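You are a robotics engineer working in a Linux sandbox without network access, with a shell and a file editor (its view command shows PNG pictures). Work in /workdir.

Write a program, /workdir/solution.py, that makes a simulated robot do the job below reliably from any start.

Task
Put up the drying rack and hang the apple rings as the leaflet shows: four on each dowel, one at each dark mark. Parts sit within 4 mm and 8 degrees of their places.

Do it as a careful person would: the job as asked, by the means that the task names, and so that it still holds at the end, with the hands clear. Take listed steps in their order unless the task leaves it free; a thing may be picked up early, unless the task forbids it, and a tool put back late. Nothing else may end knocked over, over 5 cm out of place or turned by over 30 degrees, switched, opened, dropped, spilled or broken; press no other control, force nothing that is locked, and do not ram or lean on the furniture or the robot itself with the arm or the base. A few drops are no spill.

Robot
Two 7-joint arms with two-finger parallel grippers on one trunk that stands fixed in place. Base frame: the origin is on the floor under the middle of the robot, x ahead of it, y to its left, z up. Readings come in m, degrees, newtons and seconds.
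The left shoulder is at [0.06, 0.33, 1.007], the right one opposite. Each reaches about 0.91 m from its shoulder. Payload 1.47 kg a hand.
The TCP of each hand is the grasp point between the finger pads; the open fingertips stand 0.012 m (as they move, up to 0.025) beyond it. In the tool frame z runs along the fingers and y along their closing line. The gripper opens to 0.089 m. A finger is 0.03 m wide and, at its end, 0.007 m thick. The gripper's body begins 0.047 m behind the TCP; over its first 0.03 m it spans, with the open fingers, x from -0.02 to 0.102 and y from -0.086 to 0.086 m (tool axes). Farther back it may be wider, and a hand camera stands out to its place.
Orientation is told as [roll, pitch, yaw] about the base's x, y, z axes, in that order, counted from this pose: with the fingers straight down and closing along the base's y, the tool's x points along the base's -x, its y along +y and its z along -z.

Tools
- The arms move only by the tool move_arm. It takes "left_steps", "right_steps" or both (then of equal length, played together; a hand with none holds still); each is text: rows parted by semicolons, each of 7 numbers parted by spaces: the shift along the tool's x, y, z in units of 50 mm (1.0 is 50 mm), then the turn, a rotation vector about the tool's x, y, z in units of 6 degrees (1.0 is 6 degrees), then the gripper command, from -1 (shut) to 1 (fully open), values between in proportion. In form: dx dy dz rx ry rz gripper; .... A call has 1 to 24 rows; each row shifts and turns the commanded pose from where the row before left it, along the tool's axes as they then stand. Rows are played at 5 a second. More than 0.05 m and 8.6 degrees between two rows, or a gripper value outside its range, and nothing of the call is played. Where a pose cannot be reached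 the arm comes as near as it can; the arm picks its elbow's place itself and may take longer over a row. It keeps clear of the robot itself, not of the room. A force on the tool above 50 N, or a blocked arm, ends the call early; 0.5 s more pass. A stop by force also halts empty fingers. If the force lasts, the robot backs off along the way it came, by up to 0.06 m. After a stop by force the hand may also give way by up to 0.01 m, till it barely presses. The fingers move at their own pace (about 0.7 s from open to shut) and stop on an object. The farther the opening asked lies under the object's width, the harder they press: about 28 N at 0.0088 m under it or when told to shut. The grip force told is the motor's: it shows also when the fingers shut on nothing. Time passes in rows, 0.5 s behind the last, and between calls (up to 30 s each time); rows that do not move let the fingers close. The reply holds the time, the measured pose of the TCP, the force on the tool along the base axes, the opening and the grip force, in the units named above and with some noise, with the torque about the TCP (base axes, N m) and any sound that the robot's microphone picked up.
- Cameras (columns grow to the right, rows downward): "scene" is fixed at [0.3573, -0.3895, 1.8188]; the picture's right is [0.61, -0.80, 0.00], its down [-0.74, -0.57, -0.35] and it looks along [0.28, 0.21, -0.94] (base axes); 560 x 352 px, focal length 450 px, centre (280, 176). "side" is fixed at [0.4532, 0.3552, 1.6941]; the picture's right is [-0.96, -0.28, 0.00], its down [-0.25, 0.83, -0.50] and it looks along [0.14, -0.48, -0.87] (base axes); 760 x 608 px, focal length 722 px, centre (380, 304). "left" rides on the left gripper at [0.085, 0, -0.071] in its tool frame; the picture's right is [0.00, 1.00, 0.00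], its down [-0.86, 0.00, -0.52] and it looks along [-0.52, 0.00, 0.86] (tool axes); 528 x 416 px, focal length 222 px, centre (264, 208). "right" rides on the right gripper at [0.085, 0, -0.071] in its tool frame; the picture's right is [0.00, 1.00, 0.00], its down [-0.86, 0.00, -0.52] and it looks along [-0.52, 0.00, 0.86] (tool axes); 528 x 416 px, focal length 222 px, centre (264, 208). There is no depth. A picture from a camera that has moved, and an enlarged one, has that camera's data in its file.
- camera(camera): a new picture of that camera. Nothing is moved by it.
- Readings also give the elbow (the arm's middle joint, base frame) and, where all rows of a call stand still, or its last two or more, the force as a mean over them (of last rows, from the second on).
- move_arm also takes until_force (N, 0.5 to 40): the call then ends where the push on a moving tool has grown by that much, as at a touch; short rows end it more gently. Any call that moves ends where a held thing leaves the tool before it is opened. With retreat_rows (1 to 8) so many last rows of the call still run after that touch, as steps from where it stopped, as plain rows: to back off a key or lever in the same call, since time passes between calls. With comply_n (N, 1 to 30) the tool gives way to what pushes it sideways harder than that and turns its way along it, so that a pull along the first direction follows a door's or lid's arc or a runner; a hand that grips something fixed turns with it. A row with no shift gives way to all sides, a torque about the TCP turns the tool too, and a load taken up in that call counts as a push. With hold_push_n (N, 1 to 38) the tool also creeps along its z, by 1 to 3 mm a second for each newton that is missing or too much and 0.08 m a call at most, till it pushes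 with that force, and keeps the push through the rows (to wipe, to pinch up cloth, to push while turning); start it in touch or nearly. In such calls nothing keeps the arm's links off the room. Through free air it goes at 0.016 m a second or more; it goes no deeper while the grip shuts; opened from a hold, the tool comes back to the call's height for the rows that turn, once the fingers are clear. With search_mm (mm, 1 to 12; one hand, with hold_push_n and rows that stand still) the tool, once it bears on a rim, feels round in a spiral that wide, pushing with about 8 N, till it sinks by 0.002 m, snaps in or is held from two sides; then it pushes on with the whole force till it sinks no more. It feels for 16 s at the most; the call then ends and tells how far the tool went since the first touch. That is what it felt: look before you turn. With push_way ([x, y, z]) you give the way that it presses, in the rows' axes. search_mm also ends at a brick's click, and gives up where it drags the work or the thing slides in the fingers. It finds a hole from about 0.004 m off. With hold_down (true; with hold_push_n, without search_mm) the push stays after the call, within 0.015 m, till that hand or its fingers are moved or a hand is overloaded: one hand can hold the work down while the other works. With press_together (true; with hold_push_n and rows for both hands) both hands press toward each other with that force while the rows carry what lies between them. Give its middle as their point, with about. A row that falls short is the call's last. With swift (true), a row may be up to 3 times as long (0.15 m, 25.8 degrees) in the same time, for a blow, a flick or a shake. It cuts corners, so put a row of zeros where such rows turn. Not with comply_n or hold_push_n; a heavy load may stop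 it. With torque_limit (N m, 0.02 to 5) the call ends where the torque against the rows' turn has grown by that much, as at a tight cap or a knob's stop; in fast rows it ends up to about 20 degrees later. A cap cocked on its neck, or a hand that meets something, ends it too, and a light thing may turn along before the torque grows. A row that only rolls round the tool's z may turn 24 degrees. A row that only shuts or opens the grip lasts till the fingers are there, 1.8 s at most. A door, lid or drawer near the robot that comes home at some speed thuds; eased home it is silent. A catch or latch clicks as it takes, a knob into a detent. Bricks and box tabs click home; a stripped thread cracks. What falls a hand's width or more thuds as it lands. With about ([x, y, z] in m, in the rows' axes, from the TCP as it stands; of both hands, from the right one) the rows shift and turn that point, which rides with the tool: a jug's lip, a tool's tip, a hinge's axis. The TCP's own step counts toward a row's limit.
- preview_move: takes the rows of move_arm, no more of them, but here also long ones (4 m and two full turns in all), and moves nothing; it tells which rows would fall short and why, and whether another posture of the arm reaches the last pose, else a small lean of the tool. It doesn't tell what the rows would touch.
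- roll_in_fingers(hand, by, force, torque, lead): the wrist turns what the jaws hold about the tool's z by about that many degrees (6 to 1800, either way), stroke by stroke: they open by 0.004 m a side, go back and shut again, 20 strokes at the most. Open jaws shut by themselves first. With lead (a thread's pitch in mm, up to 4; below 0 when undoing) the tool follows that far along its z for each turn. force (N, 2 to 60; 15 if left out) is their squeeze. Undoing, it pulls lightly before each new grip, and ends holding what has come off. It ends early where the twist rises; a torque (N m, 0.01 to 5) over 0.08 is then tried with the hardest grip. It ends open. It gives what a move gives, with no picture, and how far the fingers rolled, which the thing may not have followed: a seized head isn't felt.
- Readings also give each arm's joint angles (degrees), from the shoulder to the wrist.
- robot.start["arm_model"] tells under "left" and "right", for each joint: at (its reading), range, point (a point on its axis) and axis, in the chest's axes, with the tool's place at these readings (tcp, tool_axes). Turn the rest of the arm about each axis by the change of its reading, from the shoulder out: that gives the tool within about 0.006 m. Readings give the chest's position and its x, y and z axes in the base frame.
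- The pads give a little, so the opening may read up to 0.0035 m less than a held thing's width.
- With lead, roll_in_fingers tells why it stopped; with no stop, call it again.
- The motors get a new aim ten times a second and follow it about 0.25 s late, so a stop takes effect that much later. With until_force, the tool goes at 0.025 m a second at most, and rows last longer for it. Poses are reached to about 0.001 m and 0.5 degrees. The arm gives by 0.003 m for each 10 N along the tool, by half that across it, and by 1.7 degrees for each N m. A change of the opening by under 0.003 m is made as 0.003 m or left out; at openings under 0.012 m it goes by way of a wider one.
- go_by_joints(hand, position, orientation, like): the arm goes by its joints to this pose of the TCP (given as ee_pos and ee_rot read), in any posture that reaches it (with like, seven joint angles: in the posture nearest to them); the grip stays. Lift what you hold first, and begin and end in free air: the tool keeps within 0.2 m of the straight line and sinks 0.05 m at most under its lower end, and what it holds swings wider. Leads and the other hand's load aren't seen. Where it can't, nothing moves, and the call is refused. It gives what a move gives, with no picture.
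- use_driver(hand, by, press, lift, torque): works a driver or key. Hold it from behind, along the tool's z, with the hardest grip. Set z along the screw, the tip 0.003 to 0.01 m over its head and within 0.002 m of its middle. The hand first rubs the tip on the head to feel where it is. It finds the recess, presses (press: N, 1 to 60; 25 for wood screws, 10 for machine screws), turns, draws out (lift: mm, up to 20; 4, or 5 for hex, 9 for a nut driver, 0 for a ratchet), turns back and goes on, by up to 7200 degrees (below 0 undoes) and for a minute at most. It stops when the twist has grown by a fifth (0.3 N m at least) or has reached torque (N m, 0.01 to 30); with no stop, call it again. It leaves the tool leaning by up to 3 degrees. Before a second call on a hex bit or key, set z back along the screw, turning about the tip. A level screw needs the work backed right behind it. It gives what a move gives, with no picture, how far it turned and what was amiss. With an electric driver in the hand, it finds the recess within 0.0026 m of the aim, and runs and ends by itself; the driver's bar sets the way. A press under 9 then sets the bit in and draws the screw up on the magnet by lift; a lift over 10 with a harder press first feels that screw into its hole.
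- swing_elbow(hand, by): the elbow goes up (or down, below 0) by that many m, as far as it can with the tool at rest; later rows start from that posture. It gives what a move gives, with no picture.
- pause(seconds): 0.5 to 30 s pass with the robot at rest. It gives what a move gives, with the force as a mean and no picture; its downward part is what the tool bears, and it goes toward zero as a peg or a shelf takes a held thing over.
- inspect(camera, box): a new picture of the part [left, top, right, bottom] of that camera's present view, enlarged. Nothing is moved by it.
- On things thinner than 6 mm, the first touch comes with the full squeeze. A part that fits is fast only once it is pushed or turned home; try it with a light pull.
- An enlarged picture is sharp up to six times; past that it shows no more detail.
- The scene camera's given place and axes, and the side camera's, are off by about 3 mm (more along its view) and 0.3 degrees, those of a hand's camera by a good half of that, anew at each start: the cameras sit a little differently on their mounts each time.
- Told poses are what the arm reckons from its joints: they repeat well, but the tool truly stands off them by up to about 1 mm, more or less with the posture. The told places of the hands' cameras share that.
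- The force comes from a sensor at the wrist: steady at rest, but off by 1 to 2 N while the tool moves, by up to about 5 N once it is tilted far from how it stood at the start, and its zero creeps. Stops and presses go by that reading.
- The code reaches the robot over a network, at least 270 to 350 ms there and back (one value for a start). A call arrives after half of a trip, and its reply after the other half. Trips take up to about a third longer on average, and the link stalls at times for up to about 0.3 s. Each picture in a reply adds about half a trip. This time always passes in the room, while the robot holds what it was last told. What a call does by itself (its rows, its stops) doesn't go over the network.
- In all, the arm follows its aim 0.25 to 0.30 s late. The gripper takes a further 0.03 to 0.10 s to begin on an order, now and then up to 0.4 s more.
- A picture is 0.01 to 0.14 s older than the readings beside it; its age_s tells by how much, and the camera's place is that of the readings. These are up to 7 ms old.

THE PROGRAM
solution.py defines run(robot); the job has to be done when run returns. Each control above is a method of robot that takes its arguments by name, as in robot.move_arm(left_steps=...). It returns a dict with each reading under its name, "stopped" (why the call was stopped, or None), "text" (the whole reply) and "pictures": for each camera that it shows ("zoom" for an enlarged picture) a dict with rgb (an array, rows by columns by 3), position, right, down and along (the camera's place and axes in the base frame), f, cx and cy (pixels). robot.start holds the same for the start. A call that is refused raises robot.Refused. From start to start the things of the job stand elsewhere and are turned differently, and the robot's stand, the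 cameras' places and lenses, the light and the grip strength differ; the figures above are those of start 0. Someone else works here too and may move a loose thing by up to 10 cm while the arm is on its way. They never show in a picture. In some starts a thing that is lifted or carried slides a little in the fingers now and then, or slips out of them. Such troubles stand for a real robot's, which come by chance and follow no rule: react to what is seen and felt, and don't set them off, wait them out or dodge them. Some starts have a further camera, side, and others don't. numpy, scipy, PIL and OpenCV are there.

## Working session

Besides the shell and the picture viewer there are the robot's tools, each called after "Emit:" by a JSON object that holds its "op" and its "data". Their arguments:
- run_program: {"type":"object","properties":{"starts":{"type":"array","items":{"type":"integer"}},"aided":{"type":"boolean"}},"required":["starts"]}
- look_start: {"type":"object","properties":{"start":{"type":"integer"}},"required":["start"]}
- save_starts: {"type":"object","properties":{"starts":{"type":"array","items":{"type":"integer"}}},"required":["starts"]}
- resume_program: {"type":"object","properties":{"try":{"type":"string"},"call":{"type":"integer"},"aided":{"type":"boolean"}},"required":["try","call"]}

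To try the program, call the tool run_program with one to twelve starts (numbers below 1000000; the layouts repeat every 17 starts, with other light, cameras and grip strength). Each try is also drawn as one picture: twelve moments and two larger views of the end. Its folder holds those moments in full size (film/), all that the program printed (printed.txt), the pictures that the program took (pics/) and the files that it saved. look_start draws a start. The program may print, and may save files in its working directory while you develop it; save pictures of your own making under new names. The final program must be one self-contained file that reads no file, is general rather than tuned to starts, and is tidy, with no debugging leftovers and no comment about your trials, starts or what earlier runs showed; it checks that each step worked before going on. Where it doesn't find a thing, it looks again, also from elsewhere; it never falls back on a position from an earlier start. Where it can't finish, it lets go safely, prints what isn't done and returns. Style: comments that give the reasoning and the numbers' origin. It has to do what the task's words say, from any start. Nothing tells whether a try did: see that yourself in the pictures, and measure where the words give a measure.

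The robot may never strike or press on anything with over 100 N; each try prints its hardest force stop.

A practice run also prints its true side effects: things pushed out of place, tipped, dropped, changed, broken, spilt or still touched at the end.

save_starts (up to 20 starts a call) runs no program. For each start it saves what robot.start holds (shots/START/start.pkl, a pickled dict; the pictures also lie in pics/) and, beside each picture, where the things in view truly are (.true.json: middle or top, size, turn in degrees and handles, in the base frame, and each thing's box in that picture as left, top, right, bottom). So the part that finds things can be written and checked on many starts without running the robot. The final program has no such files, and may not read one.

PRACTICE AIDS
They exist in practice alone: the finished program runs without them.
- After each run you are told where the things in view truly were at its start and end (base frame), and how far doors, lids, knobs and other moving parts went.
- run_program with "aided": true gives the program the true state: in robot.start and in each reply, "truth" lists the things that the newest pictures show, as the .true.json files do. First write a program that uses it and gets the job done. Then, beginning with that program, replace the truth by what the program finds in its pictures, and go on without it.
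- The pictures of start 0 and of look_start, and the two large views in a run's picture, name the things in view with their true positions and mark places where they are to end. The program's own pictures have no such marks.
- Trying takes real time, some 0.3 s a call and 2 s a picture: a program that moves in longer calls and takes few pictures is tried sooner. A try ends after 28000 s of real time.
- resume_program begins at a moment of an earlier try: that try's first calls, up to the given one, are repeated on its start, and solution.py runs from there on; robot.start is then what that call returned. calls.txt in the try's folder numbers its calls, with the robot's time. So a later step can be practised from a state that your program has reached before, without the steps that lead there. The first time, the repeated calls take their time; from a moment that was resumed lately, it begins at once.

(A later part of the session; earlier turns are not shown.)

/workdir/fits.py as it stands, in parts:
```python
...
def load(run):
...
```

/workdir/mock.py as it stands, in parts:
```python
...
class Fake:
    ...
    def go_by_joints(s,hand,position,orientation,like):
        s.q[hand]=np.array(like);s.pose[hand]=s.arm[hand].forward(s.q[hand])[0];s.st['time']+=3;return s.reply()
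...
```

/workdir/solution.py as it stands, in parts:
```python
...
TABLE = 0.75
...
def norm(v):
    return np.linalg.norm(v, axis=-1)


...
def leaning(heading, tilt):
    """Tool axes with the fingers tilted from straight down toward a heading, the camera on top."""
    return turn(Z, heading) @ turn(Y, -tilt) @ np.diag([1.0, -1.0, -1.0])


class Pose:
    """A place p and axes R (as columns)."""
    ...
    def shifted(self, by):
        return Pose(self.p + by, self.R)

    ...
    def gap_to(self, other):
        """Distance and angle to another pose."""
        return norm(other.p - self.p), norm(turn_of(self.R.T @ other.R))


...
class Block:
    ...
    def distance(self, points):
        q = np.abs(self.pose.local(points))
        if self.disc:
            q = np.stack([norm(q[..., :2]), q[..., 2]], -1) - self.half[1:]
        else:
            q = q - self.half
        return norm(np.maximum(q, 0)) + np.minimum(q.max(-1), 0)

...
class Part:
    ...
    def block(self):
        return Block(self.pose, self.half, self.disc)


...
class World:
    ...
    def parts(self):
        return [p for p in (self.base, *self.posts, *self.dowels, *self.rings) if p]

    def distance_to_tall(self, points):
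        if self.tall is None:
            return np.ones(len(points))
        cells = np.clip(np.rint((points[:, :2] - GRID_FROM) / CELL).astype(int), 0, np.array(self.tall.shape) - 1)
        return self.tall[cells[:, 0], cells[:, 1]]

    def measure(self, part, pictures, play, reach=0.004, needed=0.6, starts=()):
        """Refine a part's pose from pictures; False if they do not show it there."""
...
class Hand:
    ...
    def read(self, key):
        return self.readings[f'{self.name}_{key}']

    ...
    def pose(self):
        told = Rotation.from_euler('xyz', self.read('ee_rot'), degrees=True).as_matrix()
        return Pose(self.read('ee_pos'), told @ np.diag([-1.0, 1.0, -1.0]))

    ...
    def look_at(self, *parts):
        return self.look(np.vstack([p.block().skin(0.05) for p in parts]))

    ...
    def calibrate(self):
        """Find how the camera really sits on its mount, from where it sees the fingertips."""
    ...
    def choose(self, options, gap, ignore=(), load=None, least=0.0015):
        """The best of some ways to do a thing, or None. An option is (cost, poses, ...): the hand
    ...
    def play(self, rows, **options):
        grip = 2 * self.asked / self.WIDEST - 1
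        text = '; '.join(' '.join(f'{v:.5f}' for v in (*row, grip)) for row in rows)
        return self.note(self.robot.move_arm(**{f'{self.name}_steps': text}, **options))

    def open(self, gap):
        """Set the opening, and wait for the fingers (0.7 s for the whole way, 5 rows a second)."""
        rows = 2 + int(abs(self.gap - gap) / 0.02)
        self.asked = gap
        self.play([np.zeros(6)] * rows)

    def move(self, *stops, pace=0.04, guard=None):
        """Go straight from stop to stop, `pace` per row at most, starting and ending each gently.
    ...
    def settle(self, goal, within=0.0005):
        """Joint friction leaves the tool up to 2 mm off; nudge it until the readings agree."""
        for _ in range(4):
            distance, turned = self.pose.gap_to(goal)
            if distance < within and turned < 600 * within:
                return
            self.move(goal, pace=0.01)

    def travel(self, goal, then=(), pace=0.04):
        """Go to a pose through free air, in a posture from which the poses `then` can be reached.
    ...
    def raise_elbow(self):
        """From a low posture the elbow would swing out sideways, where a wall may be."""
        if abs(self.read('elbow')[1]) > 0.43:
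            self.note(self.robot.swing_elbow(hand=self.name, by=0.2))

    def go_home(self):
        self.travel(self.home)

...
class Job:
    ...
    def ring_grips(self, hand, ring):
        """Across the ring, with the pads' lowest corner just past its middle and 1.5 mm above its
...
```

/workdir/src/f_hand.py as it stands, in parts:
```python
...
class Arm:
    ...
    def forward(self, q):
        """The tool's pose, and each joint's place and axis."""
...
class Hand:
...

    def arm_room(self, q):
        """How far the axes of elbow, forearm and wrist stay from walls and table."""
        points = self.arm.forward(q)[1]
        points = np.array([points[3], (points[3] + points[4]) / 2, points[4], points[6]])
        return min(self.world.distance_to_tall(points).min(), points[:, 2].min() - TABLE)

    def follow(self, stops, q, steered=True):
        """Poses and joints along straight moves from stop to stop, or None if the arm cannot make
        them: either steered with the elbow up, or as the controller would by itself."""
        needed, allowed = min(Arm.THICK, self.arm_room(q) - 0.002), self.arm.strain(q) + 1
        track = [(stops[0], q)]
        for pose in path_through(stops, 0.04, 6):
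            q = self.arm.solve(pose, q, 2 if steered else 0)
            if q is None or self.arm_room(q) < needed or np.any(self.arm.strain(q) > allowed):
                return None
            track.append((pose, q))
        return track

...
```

Emit:
{"op": "run_program", "data": {"starts": [17,18,19,21,22,23,24,25], "aided": true}}

```text
start 17: the program ran to its end; ended at 87 s after 57 calls; force stops 0; side effects: ar post1 is still touched; picture: runs/017_start17/film.png
truly, at the start (base frame, m): drying rack base middle [0.724, -0.151, 0.76], turned -91.0 degrees; forked post middle [0.556, 0.164, 0.793], turned -115.0 degrees; forked post middle [0.563, 0.091, 0.793], turned -80.0 degrees; forked post middle [0.573, -0.338, 0.793], turned -98.0 degrees; forked post middle [0.554, -0.383, 0.793], turned -68.0 degrees; wooden dowel middle [0.564, -0.121, 0.768], turned -87.0 degrees; apple ring middle [0.646, 0.199, 0.76], turned -86.0 degrees; apple ring middle [0.643, 0.067, 0.76], turned -61.0 degrees; apple ring middle [0.814, 0.162, 0.758], turned -103.0 degrees; apple ring middle [0.756, 0.072, 0.76], turned -90.0 degrees; wooden dowel middle [0.608, -0.119, 0.768], turned -87.0 degrees; apple ring middle [0.644, -0.404, 0.76], turned -86.0 degrees; apple ring middle [0.627, -0.545, 0.759], turned 53.0 degrees; apple ring middle [0.75, -0.375, 0.76], turned 108.0 degrees; apple ring middle [0.731, -0.515, 0.76], turned 143.0 degrees; small blue board middle [0.692, -0.446, 0.753], turned -86.0 degrees
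truly, at the end (base frame, m): drying rack base middle [0.724, -0.151, 0.76], turned -91.0 degrees; forked post middle [0.556, 0.163, 0.918], turned -115.0 degrees; forked post middle [0.764, -0.047, 0.799], turned -91.0 degrees; forked post middle [0.573, -0.338, 0.793], turned -98.0 degrees; forked post middle [0.554, -0.383, 0.793], turned -68.0 degrees; wooden dowel middle [0.564, -0.121, 0.768], turned -87.0 degrees; apple ring middle [0.646, 0.199, 0.76], turned -86.0 degrees; apple ring middle [0.643, 0.067, 0.76], turned -61.0 degrees; apple ring middle [0.814, 0.162, 0.758], turned -103.0 degrees; apple ring middle [0.756, 0.072, 0.76], turned -90.0 degrees; wooden dowel middle [0.608, -0.119, 0.768], turned -87.0 degrees; apple ring middle [0.644, -0.404, 0.76], turned -86.0 degrees; apple ring middle [0.627, -0.545, 0.759], turned 53.0 degrees; apple ring middle [0.75, -0.375, 0.76], turned 108.0 degrees; apple ring middle [0.731, -0.515, 0.76], turned 143.0 degrees; small blue board middle [0.711, 0.116, 0.753], turned -90.0 degrees
truly, parts that move: white tart box lid flap turns from 90 (shut) to 0 (open) degrees: 0 at the start, 0 to 0 on the way, 0 at the end
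   83 TROUBLE the left hand has no free way insert travel

start 18: the program ran to its end; ended at 345 s after 207 calls; force stops 0; side effects: ar dowel2 is still touched; picture: runs/017_start18/film.png
truly, at the start (base frame, m): drying rack base middle [0.723, -0.055, 0.76], turned -90.0 degrees; forked post middle [0.531, 0.135, 0.793], turned -66.0 degrees; forked post middle [0.538, 0.079, 0.793], turned -108.0 degrees; forked post middle [0.566, -0.262, 0.793], turned -93.0 degrees; forked post middle [0.531, -0.286, 0.793], turned -77.0 degrees; wooden dowel middle [0.548, -0.075, 0.768], turned -97.0 degrees; apple ring middle [0.665, 0.306, 0.759], turned 99.0 degrees; apple ring middle [0.657, 0.178, 0.76], turned 82.0 degrees; apple ring middle [0.925, 0.257, 0.754], turned -155.0 degrees; apple ring middle [0.76, 0.144, 0.76], turned -101.0 degrees; wooden dowel middle [0.592, -0.08, 0.768], turned -97.0 degrees; apple ring middle [0.649, -0.289, 0.76], turned -41.0 degrees; apple ring middle [0.636, -0.39, 0.76], turned -70.0 degrees; apple ring middle [0.764, -0.294, 0.76], turned -92.0 degrees; apple ring middle [0.788, -0.372, 0.76], turned 9.0 degrees; dowel rest middle [0.569, -0.077, 0.759], turned -97.0 degrees
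truly, at the end (base frame, m): drying rack base middle [0.723, -0.055, 0.76], turned -89.0 degrees; forked post middle [0.685, 0.049, 0.798], turned -89.0 degrees; forked post middle [0.76, 0.05, 0.798], turned -89.0 degrees; forked post middle [0.686, -0.16, 0.798], turned -89.0 degrees; forked post middle [0.762, -0.16, 0.798], turned -89.0 degrees; wooden dowel middle [0.548, -0.075, 0.768], turned -97.0 degrees; apple ring middle [0.76, -0.046, 0.867], turned 179.0 degrees; apple ring middle [0.761, -0.089, 0.868], turned -168.0 degrees; apple ring middle [0.846, 0.215, 0.754], turned -154.0 degrees; apple ring middle [0.762, -0.13, 0.868], turned 1.0 degrees; wooden dowel middle [0.761, -0.07, 0.874], turned -89.0 degrees; apple ring middle [0.649, -0.289, 0.76], turned -41.0 degrees; apple ring middle [0.636, -0.39, 0.76], turned -70.0 degrees; apple ring middle [0.764, -0.294, 0.76], turned -92.0 degrees; apple ring middle [0.788, -0.372, 0.76], turned 9.0 degrees; small blue board middle [0.707, 0.2, 0.753], turned -98.0 degrees
  342 TROUBLE the ring sits badly in the fingers thread

start 19: the program ran to its end; ended at 704 s after 428 calls; force stops 0; side effects: none; picture: runs/017_start19/film.png
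truly, at the start (base frame, m): drying rack base middle [0.716, -0.035, 0.76], turned -91.0 degrees; forked post middle [0.548, 0.199, 0.793], turned -58.0 degrees; forked post middle [0.542, 0.156, 0.793], turned -70.0 degrees; forked post middle [0.536, -0.186, 0.793], turned -94.0 degrees; forked post middle [0.536, -0.281, 0.793], turned -72.0 degrees; wooden dowel middle [0.555, -0.005, 0.768], turned -90.0 degrees; apple ring middle [0.638, 0.297, 0.76], turned -56.0 degrees; apple ring middle [0.66, 0.203, 0.76], turned -97.0 degrees; apple ring middle [0.823, 0.266, 0.758], turned 98.0 degrees; apple ring middle [0.748, 0.192, 0.76], turned -97.0 degrees; wooden dowel middle [0.599, -0.004, 0.768], turned -90.0 degrees; apple ring middle [0.663, -0.272, 0.76], turned -72.0 degrees; apple ring middle [0.645, -0.386, 0.76], turned -80.0 degrees; apple ring middle [0.774, -0.278, 0.76], turned -65.0 degrees; apple ring middle [0.75, -0.415, 0.76], turned -164.0 degrees; dowel rest middle [0.577, -0.004, 0.759], turned -90.0 degrees
truly, at the end (base frame, m): drying rack base middle [0.716, -0.036, 0.76], turned -91.0 degrees; forked post middle [0.679, 0.069, 0.798], turned -91.0 degrees; forked post middle [0.756, 0.069, 0.798], turned -91.0 degrees; forked post middle [0.753, -0.141, 0.798], turned -91.0 degrees; forked post middle [0.677, -0.14, 0.798], turned -91.0 degrees; wooden dowel middle [0.679, -0.035, 0.833], turned -91.0 degrees; apple ring middle [0.756, 0.028, 0.827], turned -1.0 degrees; apple ring middle [0.756, -0.055, 0.827], turned 1.0 degrees; apple ring middle [0.756, -0.013, 0.827], turned 179.0 degrees; apple ring middle [0.755, -0.097, 0.827], turned 4.0 degrees; wooden dowel middle [0.755, -0.036, 0.833], turned -91.0 degrees;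 apple ring middle [0.679, 0.025, 0.827], turned 177.0 degrees; apple ring middle [0.679, -0.058, 0.827], turned -180.0 degrees; apple ring middle [0.679, -0.016, 0.827], turned -179.0 degrees; apple ring middle [0.677, -0.101, 0.827], turned -179.0 degrees; dowel rest middle [0.577, -0.004, 0.759], turned -89.0 degrees

start 21: the program ran to its end; ended at 514 s after 310 calls; force stops 0; side effects: ar dowel1 is still touched; picture: runs/017_start21/film.png
truly, at the start (base frame, m): drying rack base middle [0.722, -0.052, 0.76], turned -88.0 degrees; forked post middle [0.551, 0.205, 0.793], turned -111.0 degrees; forked post middle [0.55, 0.164, 0.793], turned -82.0 degrees; forked post middle [0.542, -0.241, 0.793], turned -60.0 degrees; forked post middle [0.578, -0.337, 0.793], turned -108.0 degrees; wooden dowel middle [0.55, -0.037, 0.768], turned -89.0 degrees; apple ring middle [0.645, 0.326, 0.76], turned 79.0 degrees; apple ring middle [0.649, 0.201, 0.76], turned -103.0 degrees; apple ring middle [0.757, 0.294, 0.76], turned 20.0 degrees; apple ring middle [0.738, 0.156, 0.76], turned 86.0 degrees; wooden dowel middle [0.594, -0.036, 0.768], turned -89.0 degrees; apple ring middle [0.657, -0.249, 0.76], turned -87.0 degrees; apple ring middle [0.598, -0.437, 0.754], turned -22.0 degrees; apple ring middle [0.746, -0.244, 0.76], turned -87.0 degrees; apple ring middle [0.827, -0.406, 0.754], turned -21.0 degrees; small blue board middle [0.704, -0.291, 0.753], turned -87.0 degrees
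truly, at the end (base frame, m): drying rack base middle [0.722, -0.052, 0.76], turned -88.0 degrees; forked post middle [0.681, 0.052, 0.798], turned -88.0 degrees; forked post middle [0.757, 0.054, 0.798], turned -88.0 degrees; forked post middle [0.764, -0.155, 0.798], turned -88.0 degrees; forked post middle [0.687, -0.158, 0.798], turned -88.0 degrees; wooden dowel middle [0.682, -0.037, 0.874], turned -88.0 degrees; apple ring middle [0.701, 0.19, 0.76], turned 84.0 degrees; apple ring middle [0.761, -0.07, 0.827], turned 5.0 degrees; apple ring middle [0.76, -0.028, 0.827], turned -177.0 degrees; apple ring middle [0.762, -0.112, 0.827], turned -175.0 degrees; wooden dowel middle [0.76, -0.05, 0.833], turned -88.0 degrees; apple ring middle [0.7, -0.254, 0.76], turned -88.0 degrees; apple ring middle [0.598, -0.437, 0.754], turned -22.0 degrees; apple ring middle [0.68, 0.025, 0.868], turned 180.0 degrees; apple ring middle [0.827, -0.406, 0.754], turned -21.0 degrees; small blue board middle [0.704, -0.291, 0.753], turned -87.0 degrees
  358 TROUBLE the left hand lost what it held take_ring travel go_low
  511 TROUBLE the ring sits badly in the fingers thread

start 22: the program ran to its end; ended at 257 s after 159 calls; force stops 0; side effects: ar ring4 is still touched; ar dowel2 is still touched; picture: runs/017_start22/film.png
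truly, at the start (base frame, m): drying rack base middle [0.737, -0.09, 0.76], turned -88.0 degrees; forked post middle [0.538, 0.174, 0.793], turned -115.0 degrees; forked post middle [0.545, 0.098, 0.793], turned -102.0 degrees; forked post middle [0.547, -0.265, 0.793], turned -97.0 degrees; forked post middle [0.565, -0.365, 0.793], turned -69.0 degrees; wooden dowel middle [0.567, -0.09, 0.768], turned -86.0 degrees; apple ring middle [0.643, 0.235, 0.76], turned -158.0 degrees; apple ring middle [0.656, 0.118, 0.76], turned -46.0 degrees; apple ring middle [0.79, 0.284, 0.759], turned 18.0 degrees; apple ring middle [0.76, 0.193, 0.76], turned 6.0 degrees; wooden dowel middle [0.611, -0.086, 0.768], turned -86.0 degrees; apple ring middle [0.626, -0.301, 0.76], turned -89.0 degrees; apple ring middle [0.656, -0.462, 0.76], turned -108.0 degrees; apple ring middle [0.745, -0.307, 0.76], turned -79.0 degrees; apple ring middle [0.795, -0.43, 0.76], turned -29.0 degrees; small blue board middle [0.71, -0.36, 0.753], turned -79.0 degrees
truly, at the end (base frame, m): drying rack base middle [0.737, -0.09, 0.76], turned -88.0 degrees; forked post middle [0.696, 0.014, 0.798], turned -88.0 degrees; forked post middle [0.772, 0.016, 0.798], turned -88.0 degrees; forked post middle [0.779, -0.194, 0.798], turned -88.0 degrees; forked post middle [0.702, -0.196, 0.798], turned -88.0 degrees; wooden dowel middle [0.567, -0.09, 0.768], turned -85.0 degrees; apple ring middle [0.643, 0.235, 0.76], turned -158.0 degrees; apple ring middle [0.777, -0.165, 0.867], turned 2.0 degrees; apple ring middle [0.79, 0.284, 0.759], turned 18.0 degrees; apple ring middle [0.761, 0.193, 0.76], turned 6.0 degrees; wooden dowel middle [0.775, -0.105, 0.873], turned -88.0 degrees; apple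 ring middle [0.626, -0.301, 0.76], turned -89.0 degrees; apple ring middle [0.656, -0.462, 0.76], turned -108.0 degrees; apple ring middle [0.745, -0.307, 0.76], turned -79.0 degrees; apple ring middle [0.795, -0.43, 0.76], turned -29.0 degrees; small blue board middle [0.721, 0.181, 0.753], turned -80.0 degrees
  254 TROUBLE the ring was missed take_ring

start 23: the program ran to its end; ended at 659 s after 388 calls; force stops 0; side effects: none; picture: runs/017_start23/film.png
truly, at the start (base frame, m): drying rack base middle [0.724, -0.144, 0.76], turned -86.0 degrees; forked post middle [0.525, 0.143, 0.793], turned -99.0 degrees; forked post middle [0.545, 0.069, 0.793], turned -92.0 degrees; forked post middle [0.526, -0.342, 0.793], turned -92.0 degrees; forked post middle [0.53, -0.422, 0.793], turned -96.0 degrees; wooden dowel middle [0.531, -0.133, 0.768], turned -90.0 degrees; apple ring middle [0.635, 0.185, 0.76], turned -24.0 degrees; apple ring middle [0.638, 0.092, 0.76], turned -61.0 degrees; apple ring middle [0.811, 0.194, 0.759], turned -144.0 degrees; apple ring middle [0.781, 0.087, 0.76], turned 137.0 degrees; wooden dowel middle [0.575, -0.133, 0.768], turned -90.0 degrees; apple ring middle [0.684, -0.425, 0.76], turned -169.0 degrees; apple ring middle [0.696, -0.526, 0.758], turned 32.0 degrees; apple ring middle [0.74, -0.349, 0.76], turned -72.0 degrees; apple ring middle [0.808, -0.437, 0.76], turned 75.0 degrees; small blue board middle [0.712, 0.126, 0.753], turned -94.0 degrees
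truly, at the end (base frame, m): drying rack base middle [0.724, -0.144, 0.76], turned -86.0 degrees; forked post middle [0.678, -0.043, 0.798], turned -86.0 degrees; forked post middle [0.754, -0.037, 0.798], turned -85.0 degrees; forked post middle [0.77, -0.246, 0.798], turned -86.0 degrees; forked post middle [0.695, -0.252, 0.798], turned -86.0 degrees; wooden dowel middle [0.686, -0.149, 0.833], turned -85.0 degrees; apple ring middle [0.635, 0.184, 0.76], turned -24.0 degrees; apple ring middle [0.766, -0.204, 0.827], turned -4.0 degrees; apple ring middle [0.812, 0.193, 0.759], turned -144.0 degrees; apple ring middle [0.764, -0.161, 0.827], turned -178.0 degrees; wooden dowel middle [0.762, -0.142, 0.833], turned -86.0 degrees; apple ring middle [0.685, -0.129, 0.827], turned 169.0 degrees; apple ring middle [0.691, -0.214, 0.827], turned 5.0 degrees; apple ring middle [0.682, -0.087, 0.827], turned 180.0 degrees; apple ring middle [0.688, -0.172, 0.827], turned 5.0 degrees; dowel rest middle [0.553, -0.133, 0.759], turned -90.0 degrees
  302 TROUBLE the left hand lost what it held take_ring move check
  327 TROUBLE the left hand lost what it held take_ring move check

start 24: the program ran to its end; ended at 218 s after 145 calls; force stops 0; side effects: ar dowel2 is still touched; picture: runs/017_start24/film.png
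truly, at the start (base frame, m): drying rack base middle [0.723, -0.147, 0.76], turned -88.0 degrees; forked post middle [0.521, 0.075, 0.793], turned -85.0 degrees; forked post middle [0.562, 0.027, 0.793], turned -72.0 degrees; forked post middle [0.545, -0.313, 0.793], turned -107.0 degrees; forked post middle [0.536, -0.436, 0.793], turned -103.0 degrees; wooden dowel middle [0.556, -0.156, 0.768], turned -96.0 degrees; apple ring middle [0.637, 0.154, 0.76], turned 12.0 degrees; apple ring middle [0.648, 0.063, 0.76], turned 4.0 degrees; apple ring middle [0.716, 0.185, 0.76], turned -10.0 degrees; apple ring middle [0.775, 0.073, 0.76], turned 82.0 degrees; wooden dowel middle [0.6, -0.161, 0.768], turned -96.0 degrees; apple ring middle [0.643, -0.37, 0.76], turned 106.0 degrees; apple ring middle [0.624, -0.496, 0.76], turned 135.0 degrees; apple ring middle [0.76, -0.39, 0.76], turned -22.0 degrees; apple ring middle [0.78, -0.528, 0.759], turned 135.0 degrees; dowel rest middle [0.577, -0.158, 0.759], turned -96.0 degrees
truly, at the end (base frame, m): drying rack base middle [0.723, -0.147, 0.76], turned -88.0 degrees; forked post middle [0.683, -0.043, 0.798], turned -88.0 degrees; forked post middle [0.758, -0.041, 0.798], turned -88.0 degrees; forked post middle [0.764, -0.25, 0.798], turned -88.0 degrees; forked post middle [0.688, -0.253, 0.798], turned -88.0 degrees; wooden dowel middle [0.555, -0.156, 0.768], turned -96.0 degrees; apple ring middle [0.637, 0.154, 0.76], turned 12.0 degrees; apple ring middle [0.648, 0.063, 0.76], turned 4.0 degrees; apple ring middle [0.716, 0.185, 0.76], turned -10.0 degrees; apple ring middle [0.775, 0.073, 0.76], turned 79.0 degrees; wooden dowel middle [0.76, -0.161, 0.874], turned -88.0 degrees; apple ring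 middle [0.643, -0.37, 0.76], turned 106.0 degrees; apple ring middle [0.624, -0.496, 0.76], turned 135.0 degrees; apple ring middle [0.76, -0.39, 0.76], turned -22.0 degrees; apple ring middle [0.78, -0.528, 0.759], turned 135.0 degrees; small blue board middle [0.705, 0.099, 0.753], turned -85.0 degrees
   76 TROUBLE the base is not where it was insert find_base_again
   80 TROUBLE moved Base [0.2 0.5 -0.3] -88.0 0
  215 TROUBLE the ring sits badly in the fingers thread

start 25: the program ran to its end; ended at 349 s after 205 calls; force stops 0; side effects: ar dowel2 is still touched; picture: runs/017_start25/film.png
truly, at the start (base frame, m): drying rack base middle [0.717, -0.043, 0.76], turned -86.0 degrees; forked post middle [0.523, 0.173, 0.793], turned -82.0 degrees; forked post middle [0.576, 0.131, 0.793], turned -69.0 degrees; forked post middle [0.555, -0.203, 0.793], turned -75.0 degrees; forked post middle [0.586, -0.376, 0.793], turned -113.0 degrees; wooden dowel middle [0.543, -0.036, 0.768], turned -101.0 degrees; apple ring middle [0.63, 0.235, 0.76], turned -179.0 degrees; apple ring middle [0.64, 0.158, 0.76], turned -100.0 degrees; apple ring middle [0.764, 0.251, 0.76], turned -87.0 degrees; apple ring middle [0.769, 0.162, 0.76], turned -87.0 degrees; wooden dowel middle [0.586, -0.044, 0.768], turned -101.0 degrees; apple ring middle [0.622, -0.265, 0.759], turned 94.0 degrees; apple ring middle [0.639, -0.461, 0.754], turned 70.0 degrees; apple ring middle [0.788, -0.237, 0.76], turned 29.0 degrees; apple ring middle [0.74, -0.46, 0.754], turned 165.0 degrees; dowel rest middle [0.564, -0.04, 0.759], turned -101.0 degrees
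truly, at the end (base frame, m): drying rack base middle [0.717, -0.043, 0.76], turned -86.0 degrees; forked post middle [0.673, 0.059, 0.798], turned -86.0 degrees; forked post middle [0.748, 0.064, 0.798], turned -86.0 degrees; forked post middle [0.762, -0.145, 0.798], turned -86.0 degrees; forked post middle [0.686, -0.15, 0.799], turned -86.0 degrees; wooden dowel middle [0.543, -0.036, 0.768], turned -101.0 degrees; apple ring middle [0.755, -0.034, 0.868], turned 135.0 degrees; apple ring middle [0.76, -0.117, 0.868], turned 4.0 degrees; apple ring middle [0.765, 0.251, 0.76], turned -87.0 degrees; apple ring middle [0.758, -0.075, 0.868], turned 12.0 degrees; wooden dowel middle [0.756, -0.056, 0.874], turned -87.0 degrees; apple ring middle [0.622, -0.265, 0.759], turned 94.0 degrees; apple ring middle [0.639, -0.461, 0.754], turned 70.0 degrees; apple ring middle [0.788, -0.237, 0.76], turned 29.0 degrees; apple ring middle [0.74, -0.46, 0.754], turned 165.0 degrees; small blue board middle [0.722, 0.204, 0.753], turned -87.0 degrees
  346 TROUBLE the ring was missed take_ring
```

```bash
cd /workdir && for k in 17 18 21 22 23 24 25; do echo == $k; grep -v " hop \|   now" runs/017_start$k/log.txt | grep -B4 -A1 "TROUBLE" | grep -v "^--\|EXC" | cut -c1-150; done; grep -h "grasp.* 0.05" runs/017*/log.txt | awk '{printf "%s/%s ", $4*1000,$5}'
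```

```text
== 17
   79   grasp True 0.0181 27.6 J [-4.0 18.1 11.3 123.9 -123.6 -9.0 107.1]
   81 > insert left -1 1
   83   swing failed left [681.8 -45.2 866.3] [46.4 10.9 -38.2 109.1 -150.8 -30.9 144.7]
   83   swing failed left [550.0 260.0 1030.0] [46.4 10.9 -38.2 109.1 -150.8 -30.9 144.7]
   83 TROUBLE the left hand has no free way insert travel
== 18
  323 ! left stopped in row 2 (left hand): the held thing left the tool; the commanded pose is now the measured one
  325   grasp True 0.0564 2.3 J [-8.5 83.4 26.7 47.7 -20.3 -2.0 -12.6]
  331 > thread left 1 0.063
  342   m33 thread Ring FAIL 0.29 125 moved [-0.9 -2.4 2.6] 11.0 err [-3.5 126.0 9.1] true 179.0 90 axis [1.3 79.2 -10.7]
  342 TROUBLE the ring sits badly in the fingers thread
== 21
  338 > take_ring left 1 0.063
  347   m34 take_ring Ring ok 0.94 150 moved [-1.0 0.0 -0.8] 0.7 err [-1.0 0.0 -0.3] true 79.0 0 axis [0.4 -0.6 89.3]
  353   grasp True 0.0564 3.6 J [-10.1 42.3 -0.8 132.6 -27.4 -52.1 2.7]
  355 ! left stopped in row 12 (left hand): the held thing left the tool; the commanded pose is now the measured one
  358 TROUBLE the left hand lost what it held take_ring travel go_low
  358   lost Ring at [714.7 158.3 787.3] gap 0.0551
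  489   m55 take_ring Ring ok 0.96 150 moved [-0.5 0.4 -0.4] 0.4 err [-0.5 0.4 0.1] true -87.0 0 axis [-0.1 0.4 89.6]
  494   grasp True 0.0559 2.0 J [29.8 31.4 -22.8 121.7 159.8 30.5 -155.7]
  498 > thread right -1 -0.021
  511   m56 thread Ring FAIL 0.21 130 moved [-0.6 -1.9 2.0] 3.6 err [-75.4 -81.1 49.5] true -175.0 90 axis [-3.0 -79.5 10.1]
  511 TROUBLE the ring sits badly in the fingers thread
== 22
  247   m22 take_ring Ring ok 0.95 150 moved [-0.7 0.3 -0.6] 0.2 err [-0.7 0.3 -0.1] true 6.0 0 axis [-0.1 -0.2 89.8]
  251 ! left stopped in row 2 (left hand): the held thing left the tool; the commanded pose is now the measured one
  253 ! left stopped in row 2 (left hand): the held thing left the tool; the commanded pose is now the measured one
  254   grasp False 0.0572 0.1 J [8.6 52.2 -0.1 107.1 -8.5 -36.5 3.3]
  254 TROUBLE the ring was missed take_ring
== 23
  295   m29 take_ring Ring ok 0.95 150 moved [-0.9 -0.3 -0.4] 0.2 err [-0.9 -0.3 0.1] true -24.0 0 axis [0.0 -0.2 89.8]
  298 ! left stopped in row 2 (left hand): the held thing left the tool; the commanded pose is now the measured one
  300   grasp True 0.0563 2.5 J [13.7 42.2 0.2 134.0 -0.8 -53.4 -0.7]
  300 ! left stopped in row 3 (left hand): the held thing left the tool; the commanded pose is now the measured one
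  302 TROUBLE the left hand lost what it held take_ring move check
  302   lost Ring at [634.4 184.8 776.1] gap 0.0572
  320   m30 take_ring Ring ok 0.95 147 moved [0.0 -0.4 -0.6] 8.7 err [0.0 -0.4 -0.1] true -144.0 10 axis [8.7 -0.3 81.3]
  325 ! left stopped in row 1 (left hand): the held thing left the tool; the commanded pose is now the measured one
  326   grasp True 0.0563 3.3 J [1.0 55.9 8.1 90.9 -14.7 -14.5 4.3]
  326 ! left stopped in row 3 (left hand): the held thing left the tool; the commanded pose is now the measured one
  327 TROUBLE the left hand lost what it held take_ring move check
  327   lost Ring at [811.0 193.7 772.9] gap 0.0557
== 24
   70   grasp True 0.018 28.5 J [34.0 12.5 -3.5 132.2 -73.6 19.4 103.1]
   71 > insert left -1 1
   76   m5 insert Post ok 0.77 44 moved [0.1 -0.1 -1.2] 0.3 err [-0.3 -0.3 0.9] true -88.0 0 axis [-0.5 0.1 89.5]
   76   m6 find_base_again Base FAIL 0.00 7 moved [0.0 0.0 0.0] 0.0 err [-0.2 -0.5 0.3] true -88.0 0 axis [-1.8 88.2 0.0]
   76 TROUBLE the base is not where it was insert find_base_again
   80 TROUBLE moved Base [0.2 0.5 -0.3] -88.0 0
   80 > insert left -1 1
  200 ! left stopped in row 2 (left hand): the held thing left the tool; the commanded pose is now the measured one
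  202   grasp True 0.0563 2.5 J [4.6 59.6 13.3 93.4 -19.0 -27.9 -2.9]
  207 > thread left 1 -0.063
  215   m22 thread Ring FAIL 0.20 129 moved [3.0 -0.8 1.6] 13.8 err [-15.9 -81.2 116.9] true 79.0 0 axis [4.9 85.1 0.7]
  215 TROUBLE the ring sits badly in the fingers thread
== 25
  329 > take_ring left 1 0.063
  337   m34 take_ring Ring ok 0.94 150 moved [0.5 0.2 -0.0] 0.7 err [0.5 0.2 0.5] true -87.0 0 axis [-0.7 0.2 89.3]
  343 ! left stopped in row 2 (left hand): the held thing left the tool; the commanded pose is now the measured one
  346   grasp False 0.0568 0.2 J [-1.7 52.6 2.7 106.8 -19.0 -37.3 5.4]
  346 TROUBLE the ring was missed take_ring
56.4/4.0 56.4/3.1 56.7/3.1 56.4/2.3 56.6/3.0 56.6/2.9 56.6/3.0 55.9/2.9 56.6/4.6 56.2/2.4 56.6/4.2 56.6/4.4 55.6/2.1 56.7/2.9 56.4/4.5 56.4/3.6 56.4/3.9 55.9/2.0 56.8/4.8 57.2/0.1 55.7/1.8 56.8/3.7 56.3/2.5 56.3/3.3 56.3/5.7 56.3/5.4 56.8/4.1 56.3/5.3 56.3/2.5 56.4/4.2 55.4/1.2 55.4/2.5 56.8/0.2 
```

```bash
cd /workdir && cat > exp.py <<'EOF'

def run(robot):
    job=Job(robot);w=job.world
    for hand in job.hands: hand.raise_elbow()
    for hand in job.hands:
        hand.travel(Pose([0.6, hand.side * 0.3 - 0.05, 1.03], leaning(0, 35)));hand.calibrate()
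    job.survey()
    import io,contextlib
    out=[]
    for hand in job.hands:
        rings=[r for r in w.rings if hand.side*(r.pose.p[1]-w.base.pose.p[1])>0]
        for ring,asked in zip(rings,(.0545,.054,.053,.0) if hand.side>0 else (.054,.053,.052,.050)):
          with contextlib.redirect_stdout(io.StringIO()):
            above,grip=hand.choose(job.ring_grips(hand,ring),job.RING_OPEN,[ring])[1]
            hand.open(job.RING_OPEN);hand.travel(above,then=[grip])
            w.measure(ring,[hand.look_at(ring)],[0.003,0.003,0.001,4,4,0])
            grip=hand.choose([o for o in job.ring_grips(hand,ring) if o[1][0].gap_to(hand.pose)[1]<20],job.RING_OPEN,[ring])[1][1]
            hand.move(grip.shifted(.02*Z));hand.move(grip,pace=.005);hand.settle(grip)
            hand.asked=asked;L=[]
            def step(rows):
                r=hand.play(rows);L.append('%.1f/%.1f%s'%(hand.gap*1000,hand.read('grasp_force'),'!' if r['stopped'] else ''))
            for i in range(3): step([np.zeros(6)]*2)
            up=hand.pose.R.T@Z
            step([np.r_[up*.05,0,0,0]]*6);step([np.zeros(6)]*10);step([np.r_[-up*.05,0,0,0]]*6)
            hand.open(job.RING_OPEN);hand.move(hand.pose.shifted(.05*Z))
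          print(hand.name,ring.pose.p[:2].round(3),asked,*L)
        hand.go_home()
EOF
cat src/[a-z]_*.py exp.py > solution.py
```

```text
(no output)
```

Emit:
{"op": "run_program", "data": {"starts": [23], "aided": true}}

```text
start 23: the program crashed; ended at 134 s after 82 calls; force stops 0; side effects: ar post1 is still touched; picture: runs/018_start23/film.png
truly, at the start (base frame, m): drying rack base middle [0.724, -0.144, 0.76], turned -86.0 degrees; forked post middle [0.525, 0.143, 0.793], turned -99.0 degrees; forked post middle [0.545, 0.069, 0.793], turned -92.0 degrees; forked post middle [0.526, -0.342, 0.793], turned -92.0 degrees; forked post middle [0.53, -0.422, 0.793], turned -96.0 degrees; wooden dowel middle [0.531, -0.133, 0.768], turned -90.0 degrees; apple ring middle [0.635, 0.185, 0.76], turned -24.0 degrees; apple ring middle [0.638, 0.092, 0.76], turned -61.0 degrees; apple ring middle [0.811, 0.194, 0.759], turned -144.0 degrees; apple ring middle [0.781, 0.087, 0.76], turned 137.0 degrees; wooden dowel middle [0.575, -0.133, 0.768], turned -90.0 degrees; apple ring middle [0.684, -0.425, 0.76], turned -169.0 degrees; apple ring middle [0.696, -0.526, 0.758], turned 32.0 degrees; apple ring middle [0.74, -0.349, 0.76], turned -72.0 degrees; apple ring middle [0.808, -0.437, 0.76], turned 75.0 degrees; small blue board middle [0.712, 0.126, 0.753], turned -94.0 degrees
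truly, at the end (base frame, m): drying rack base middle [0.724, -0.144, 0.76], turned -86.0 degrees; forked post middle [0.526, 0.142, 0.793], turned -99.0 degrees; forked post middle [0.545, 0.069, 0.793], turned -92.0 degrees; forked post middle [0.526, -0.342, 0.793], turned -92.0 degrees; forked post middle [0.53, -0.422, 0.793], turned -96.0 degrees; wooden dowel middle [0.531, -0.133, 0.768], turned -90.0 degrees; apple ring middle [0.634, 0.184, 0.76], turned -24.0 degrees; apple ring middle [0.638, 0.092, 0.76], turned -61.0 degrees; apple ring middle [0.811, 0.193, 0.759], turned -144.0 degrees; apple ring middle [0.781, 0.087, 0.76], turned 137.0 degrees; wooden dowel middle [0.575, -0.133, 0.768], turned -90.0 degrees; apple ring middle [0.684, -0.425, 0.76], turned -169.0 degrees; apple ring middle [0.696, -0.526, 0.758], turned 32.0 degrees; apple ring middle [0.74, -0.349, 0.76], turned -72.0 degrees; apple ring middle [0.808, -0.437, 0.76], turned 75.0 degrees; small blue board middle [0.711, 0.126, 0.753], turned -94.0 degrees
    8   calibrate left True [86.4 -2.6 -69.3]
   15   calibrate right True [82.9 2.0 -70.4]
left [0.634 0.185] 0.0545 55.7/4.9 55.7/5.2 55.7/5.0 55.7/4.9 55.7/5.4 55.7/5.0
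left [0.638 0.093] 0.054 55.2/2.5! 55.2/2.8 55.2/3.2 55.2/2.8 55.2/2.9 55.2/3.3
left [0.811 0.193] 0.053 54.8/7.8 54.8/8.1 54.8/8.4 54.8/7.9 54.8/7.9 54.8/7.9
Traceback (most recent call last):
  File "solution.py", line 1499, in run
    hand.move(grip.shifted(.02*Z));hand.move(grip,pace=.005);hand.settle(grip)
    ~~~~~~~~~^^^^^^^^^^^^^^^^^^^^^
  File "solution.py", line 811, in move
    raise Trouble(f'the {self.name} arm fell short')
<run_path>.Trouble: the left arm fell short
```

```bash
cd /workdir && ls runs/018_start23/film | tail -4; python - <<'EOF'
from PIL import Image
im=Image.open('/workdir/runs/018_start23/film.png');im.crop((0,600,1280,1000)).save('/workdir/pics/f.png')
import pickle,numpy as np
s=pickle.load(open('/workdir/shots/6/start.pkl','rb'));m=s['arm_model']['left'];P=np.array(m['point']);A=np.array(m['axis']);T=np.array(m['tool_axes']);t=np.array(m['tcp'])
print(np.round((P-t)@T.T,3));print(np.round(A@T.T,2),m['at'])
EOF
```

```text
08_98s.png
09_112s.png
10_125s.png
11_134s.png
[[ 0.399  0.272 -0.016]
 [ 0.399  0.272 -0.016]
 [ 0.391  0.268 -0.309]
 [ 0.348  0.238 -0.307]
 [ 0.063  0.043 -0.247]
 [ 0.063  0.043 -0.247]
 [ 0.    -0.    -0.15 ]]
[[-0.   -0.    1.  ]
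 [-0.45  0.89 -0.  ]
 [ 0.03  0.01  1.  ]
 [-0.56  0.83  0.  ]
 [ 0.76  0.52 -0.39]
 [-0.57  0.82 -0.  ]
 [ 0.   -0.   -1.  ]] [26.75, 1.66, 7.55, 111.08, -0.23, 67.33, -145.57]
```

View /workdir/pics/f.png

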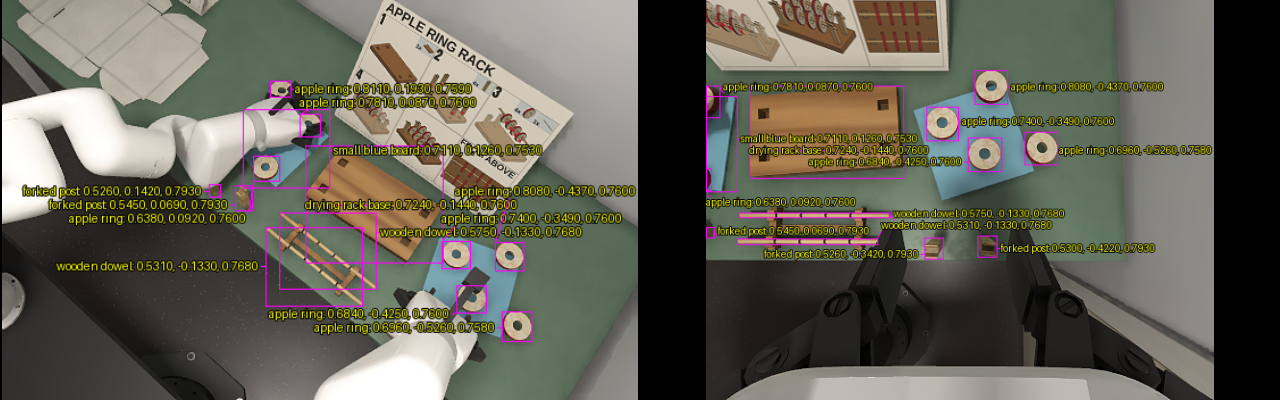

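```bash
cd /workdir && grep -A8 "insert left -1 1" runs/017_start17/log.txt | cut -c1-150; python - <<'EOF'
s=open('src/f_hand.py').read()
a=s.index("    def arm_room(self, q):");b=s.index("    def follow(")
s=s[:a]+'''    def arm_room(self, q):
        """How far the axes of elbow, forearm and wrist stay from walls, table and high parts. A part
        only ever meets the wrist's housing, which is 25 mm thinner than the links."""
        joints = self.arm.forward(q)[1]
        points = np.array([joints[3], (joints[3] + joints[4]) / 2, joints[4], joints[6]])
        high = [p for p in self.world.parts() if p.pose.p[2] > TABLE + 0.03 and p not in self.load]
        near = [p.block().distance(joints[4]) + 0.025 for p in high if norm(p.pose.p - joints[4]) < 0.2]
        return min([self.world.distance_to_tall(points).min(), points[:, 2].min() - TABLE, *near])

'''+s[b:]
open('src/f_hand.py','w').write(s)
s=open('exp.py').read()
s=s.replace("(.0545,.054,.053,.0) if hand.side>0 else (.054,.053,.052,.050)","(.0535,.0525,.051,.0535) if hand.side>0 else (.0535,.049,.0535,.0)")
s=s.replace("            above,grip=hand.choose(job.ring_grips(hand,ring),job.RING_OPEN,[ring])[1]\n","            c=hand.choose(job.ring_grips(hand,ring),job.RING_OPEN,[ring])\n            if not c: continue\n            above,grip=c[1]\n")
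s=s.replace("for i in range(3): step([np.zeros(6)]*2)","for i in range(2): step([np.zeros(6)]*(1 if i==0 else 2))")
open('exp.py','w').write(s)
EOF
cat src/[a-z]_*.py exp.py > solution.py
```

```text
   81 > insert left -1 1
   83   hop left False [38.0 33.0 -5.0 85.0 -29.0 36.0 54.0] [8.0 -22.0 -34.0 24.0 -122.0 -67.0 91.0]
   83   swing failed left [681.8 -45.2 866.3] [46.4 10.9 -38.2 109.1 -150.8 -30.9 144.7]
   83   hop left False [7.0 -18.0 2.0 139.0 -11.0 25.0 18.0] [39.0 29.0 -40.0 -30.0 -139.0 -55.0 127.0]
   83   swing failed left [550.0 260.0 1030.0] [46.4 10.9 -38.2 109.1 -150.8 -30.9 144.7]
   83 TROUBLE the left hand has no free way insert travel
EXC e trouble
  File "solution.py", line 957, in do
    while self.step():
```

Emit:
{"op": "run_program", "data": {"starts": [23,19], "aided": true}}

```text
start 23: the program ran to its end; ended at 275 s after 163 calls; force stops 0; side effects: none; picture: runs/019_start23/film.png
truly, at the start (base frame, m): drying rack base middle [0.724, -0.144, 0.76], turned -86.0 degrees; forked post middle [0.525, 0.143, 0.793], turned -99.0 degrees; forked post middle [0.545, 0.069, 0.793], turned -92.0 degrees; forked post middle [0.526, -0.342, 0.793], turned -92.0 degrees; forked post middle [0.53, -0.422, 0.793], turned -96.0 degrees; wooden dowel middle [0.531, -0.133, 0.768], turned -90.0 degrees; apple ring middle [0.635, 0.185, 0.76], turned -24.0 degrees; apple ring middle [0.638, 0.092, 0.76], turned -61.0 degrees; apple ring middle [0.811, 0.194, 0.759], turned -144.0 degrees; apple ring middle [0.781, 0.087, 0.76], turned 137.0 degrees; wooden dowel middle [0.575, -0.133, 0.768], turned -90.0 degrees; apple ring middle [0.684, -0.425, 0.76], turned -169.0 degrees; apple ring middle [0.696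, -0.526, 0.758], turned 32.0 degrees; apple ring middle [0.74, -0.349, 0.76], turned -72.0 degrees; apple ring middle [0.808, -0.437, 0.76], turned 75.0 degrees; small blue board middle [0.712, 0.126, 0.753], turned -94.0 degrees
truly, at the end (base frame, m): drying rack base middle [0.724, -0.144, 0.76], turned -86.0 degrees; forked post middle [0.525, 0.143, 0.793], turned -99.0 degrees; forked post middle [0.545, 0.069, 0.793], turned -92.0 degrees; forked post middle [0.526, -0.342, 0.793], turned -92.0 degrees; forked post middle [0.53, -0.422, 0.793], turned -96.0 degrees; wooden dowel middle [0.531, -0.133, 0.768], turned -90.0 degrees; apple ring middle [0.635, 0.185, 0.76], turned -24.0 degrees; apple ring middle [0.638, 0.092, 0.76], turned -61.0 degrees; apple ring middle [0.811, 0.192, 0.759], turned -145.0 degrees; apple ring middle [0.782, 0.086, 0.76], turned 137.0 degrees; wooden dowel middle [0.575, -0.133, 0.768], turned -90.0 degrees; apple ring middle [0.683, -0.424, 0.76], turned -169.0 degrees; apple ring middle [0.696, -0.527, 0.758], turned 32.0 degrees; apple ring middle [0.74, -0.349, 0.76], turned -72.0 degrees; apple ring middle [0.809, -0.437, 0.76], turned 74.0 degrees; small blue board middle [0.71, -0.405, 0.753], turned -71.0 degrees
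    8   calibrate left True [86.5 -2.6 -69.4]
   15   calibrate right True [82.9 2.0 -70.4]
left [0.634 0.185] 0.0535 55.7/5.8 55.7/5.9 55.7/6.5 55.7/5.7 55.7/6.3
left [0.638 0.093] 0.0525 54.3/6.7 54.3/6.2 54.3/6.7 54.3/7.1 54.3/6.8
left [0.811 0.193] 0.051 54.3/11.2 54.3/11.3 54.3/11.4 54.3/11.7 54.3/11.7
left [0.781 0.087] 0.0535 55.7/8.9 55.7/8.4 55.7/7.5 55.7/8.2 55.7/7.5
right [ 0.684 -0.426] 0.0535 55.7/8.7 55.7/8.4 55.7/8.5 55.7/8.8 55.7/8.9
right [ 0.695 -0.528] 0.049 54.3/20.8 54.3/20.9 54.3/20.3 54.3/20.1 54.3/20.3
right [ 0.74  -0.351] 0.0535 55.7/8.3 56.1/7.8 55.7/7.9 55.7/7.7 55.7/7.8
right [ 0.807 -0.439] 0.0 53.2/24.7 53.2/24.9 53.2/25.1 53.2/24.5 53.2/24.3

start 19: the program ran to its end; ended at 257 s after 155 calls; force stops 0; side effects: none; picture: runs/019_start19/film.png
truly, at the start (base frame, m): drying rack base middle [0.716, -0.035, 0.76], turned -91.0 degrees; forked post middle [0.548, 0.199, 0.793], turned -58.0 degrees; forked post middle [0.542, 0.156, 0.793], turned -70.0 degrees; forked post middle [0.536, -0.186, 0.793], turned -94.0 degrees; forked post middle [0.536, -0.281, 0.793], turned -72.0 degrees; wooden dowel middle [0.555, -0.005, 0.768], turned -90.0 degrees; apple ring middle [0.638, 0.297, 0.76], turned -56.0 degrees; apple ring middle [0.66, 0.203, 0.76], turned -97.0 degrees; apple ring middle [0.823, 0.266, 0.758], turned 98.0 degrees; apple ring middle [0.748, 0.192, 0.76], turned -97.0 degrees; wooden dowel middle [0.599, -0.004, 0.768], turned -90.0 degrees; apple ring middle [0.663, -0.272, 0.76], turned -72.0 degrees; apple ring middle [0.645, -0.386, 0.76], turned -80.0 degrees; apple ring middle [0.774, -0.278, 0.76], turned -65.0 degrees; apple ring middle [0.75, -0.415, 0.76], turned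 -164.0 degrees; dowel rest middle [0.577, -0.004, 0.759], turned -90.0 degrees
truly, at the end (base frame, m): drying rack base middle [0.716, -0.035, 0.76], turned -91.0 degrees; forked post middle [0.548, 0.199, 0.793], turned -58.0 degrees; forked post middle [0.542, 0.156, 0.793], turned -70.0 degrees; forked post middle [0.536, -0.186, 0.793], turned -94.0 degrees; forked post middle [0.536, -0.281, 0.793], turned -72.0 degrees; wooden dowel middle [0.555, -0.005, 0.768], turned -90.0 degrees; apple ring middle [0.639, 0.297, 0.76], turned -56.0 degrees; apple ring middle [0.66, 0.202, 0.76], turned -97.0 degrees; apple ring middle [0.823, 0.266, 0.758], turned 97.0 degrees; apple ring middle [0.748, 0.191, 0.76], turned -97.0 degrees; wooden dowel middle [0.599, -0.004, 0.768], turned -90.0 degrees; apple ring middle [0.663, -0.272, 0.76], turned -72.0 degrees; apple ring middle [0.645, -0.387, 0.76], turned -81.0 degrees; apple ring middle [0.774, -0.278, 0.76], turned -65.0 degrees; apple ring middle [0.751, -0.417, 0.76], turned -164.0 degrees; small blue board middle [0.71, 0.242, 0.753], turned -97.0 degrees
    8   calibrate left True [85.0 1.4 -74.7]
   14   calibrate right True [89.5 -0.6 -72.9]
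left [0.638 0.297] 0.0535 55.5/4.4 55.5/3.5 55.9/4.3 55.9/4.6 55.9/4.2
left [0.66  0.203] 0.0525 55.5/7.8 55.5/8.6 55.5/8.1 55.5/8.0 55.5/7.8
left [0.823 0.266] 0.051 55.5/10.6 55.1/10.2 55.1/10.1 55.1/10.7 55.1/10.6
left [0.748 0.192] 0.0535 55.9/5.6 56.2/5.9 56.2/5.6 56.2/6.0 56.2/5.8
right [ 0.663 -0.274] 0.0535 55.5/3.8 55.5/3.6 55.5/3.3 55.5/4.3 55.5/3.6
right [ 0.644 -0.387] 0.049 54.7/16.0 54.7/16.0 54.7/15.7 54.7/16.0 54.7/16.1
right [ 0.773 -0.279] 0.0535 55.5/5.6 55.5/5.9 55.5/6.0 55.5/5.6 55.5/5.7
right [ 0.749 -0.417] 0.0 54.3/26.0 54.3/25.5 54.3/25.8 54.3/25.9 54.3/26.0
```

```bash
cd /workdir && tail -9 runs/017_start17/calls.txt; grep -B6 "insert left -1 1" runs/017_start17/log.txt | cut -c1-150; cat > exp.py <<'EOF'

def run(robot):
    print(robot.start['left_ee_pos'],robot.start['left_ee_rot'],robot.start['left_joint angles'],robot.start['right_ee_pos'])
    for pos,rot,like in (([.6818,-.0452,.92],[0,-35,179],[38,33,-5,85,-29,36,54]),):
      for rot in ([0,35,179],):
        for lk in (like,None):
            try:
                r=robot.go_by_joints(hand='left',position=pos,orientation=rot,**({'like':lk} if lk else {}));print(r['text'][:300],r['left_joint angles']);return
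            except robot.Refused as e: print('REFUSED',e)
EOF
cat exp.py > solution.py
```

```text
47 77.7 s move_arm
48 79.4 s move_arm
49 80.7 s move_arm
50 83.2 s move_arm
51 84.3 s camera
52 84.9 s camera
53 85.4 s camera
54 86.0 s camera
55 86.5 s camera
   53   m1 insert Post ok 0.80 44 moved [0.1 0.0 -0.3] 0.1 err [-0.8 -0.4 -0.1] true -91.0 0 axis [-0.0 0.0 90.0]
   53   m2 find_base_again Base ok 0.96 22 moved [-0.7 0.1 -0.0] 0.2 err [-0.7 0.1 -0.0] true -91.0 0 axis [0.8 89.2 0.0]
   65   m3 insert Post ok 0.77 57 moved [0.1 -0.4 -0.3] 0.4 err [-1.1 0.1 -1.3] true -91.0 0 axis [0.3 0.1 89.7]
   65 > take_post -1 1
   74   m4 take_post Post ok 0.81 67 moved [-0.2 -0.1 -0.1] 0.0 err [-0.2 -0.1 0.4] true -115.0 0 axis [0.0 0.0 90.0]
   79   grasp True 0.0181 27.6 J [-4.0 18.1 11.3 123.9 -123.6 -9.0 107.1]
   81 > insert left -1 1
```

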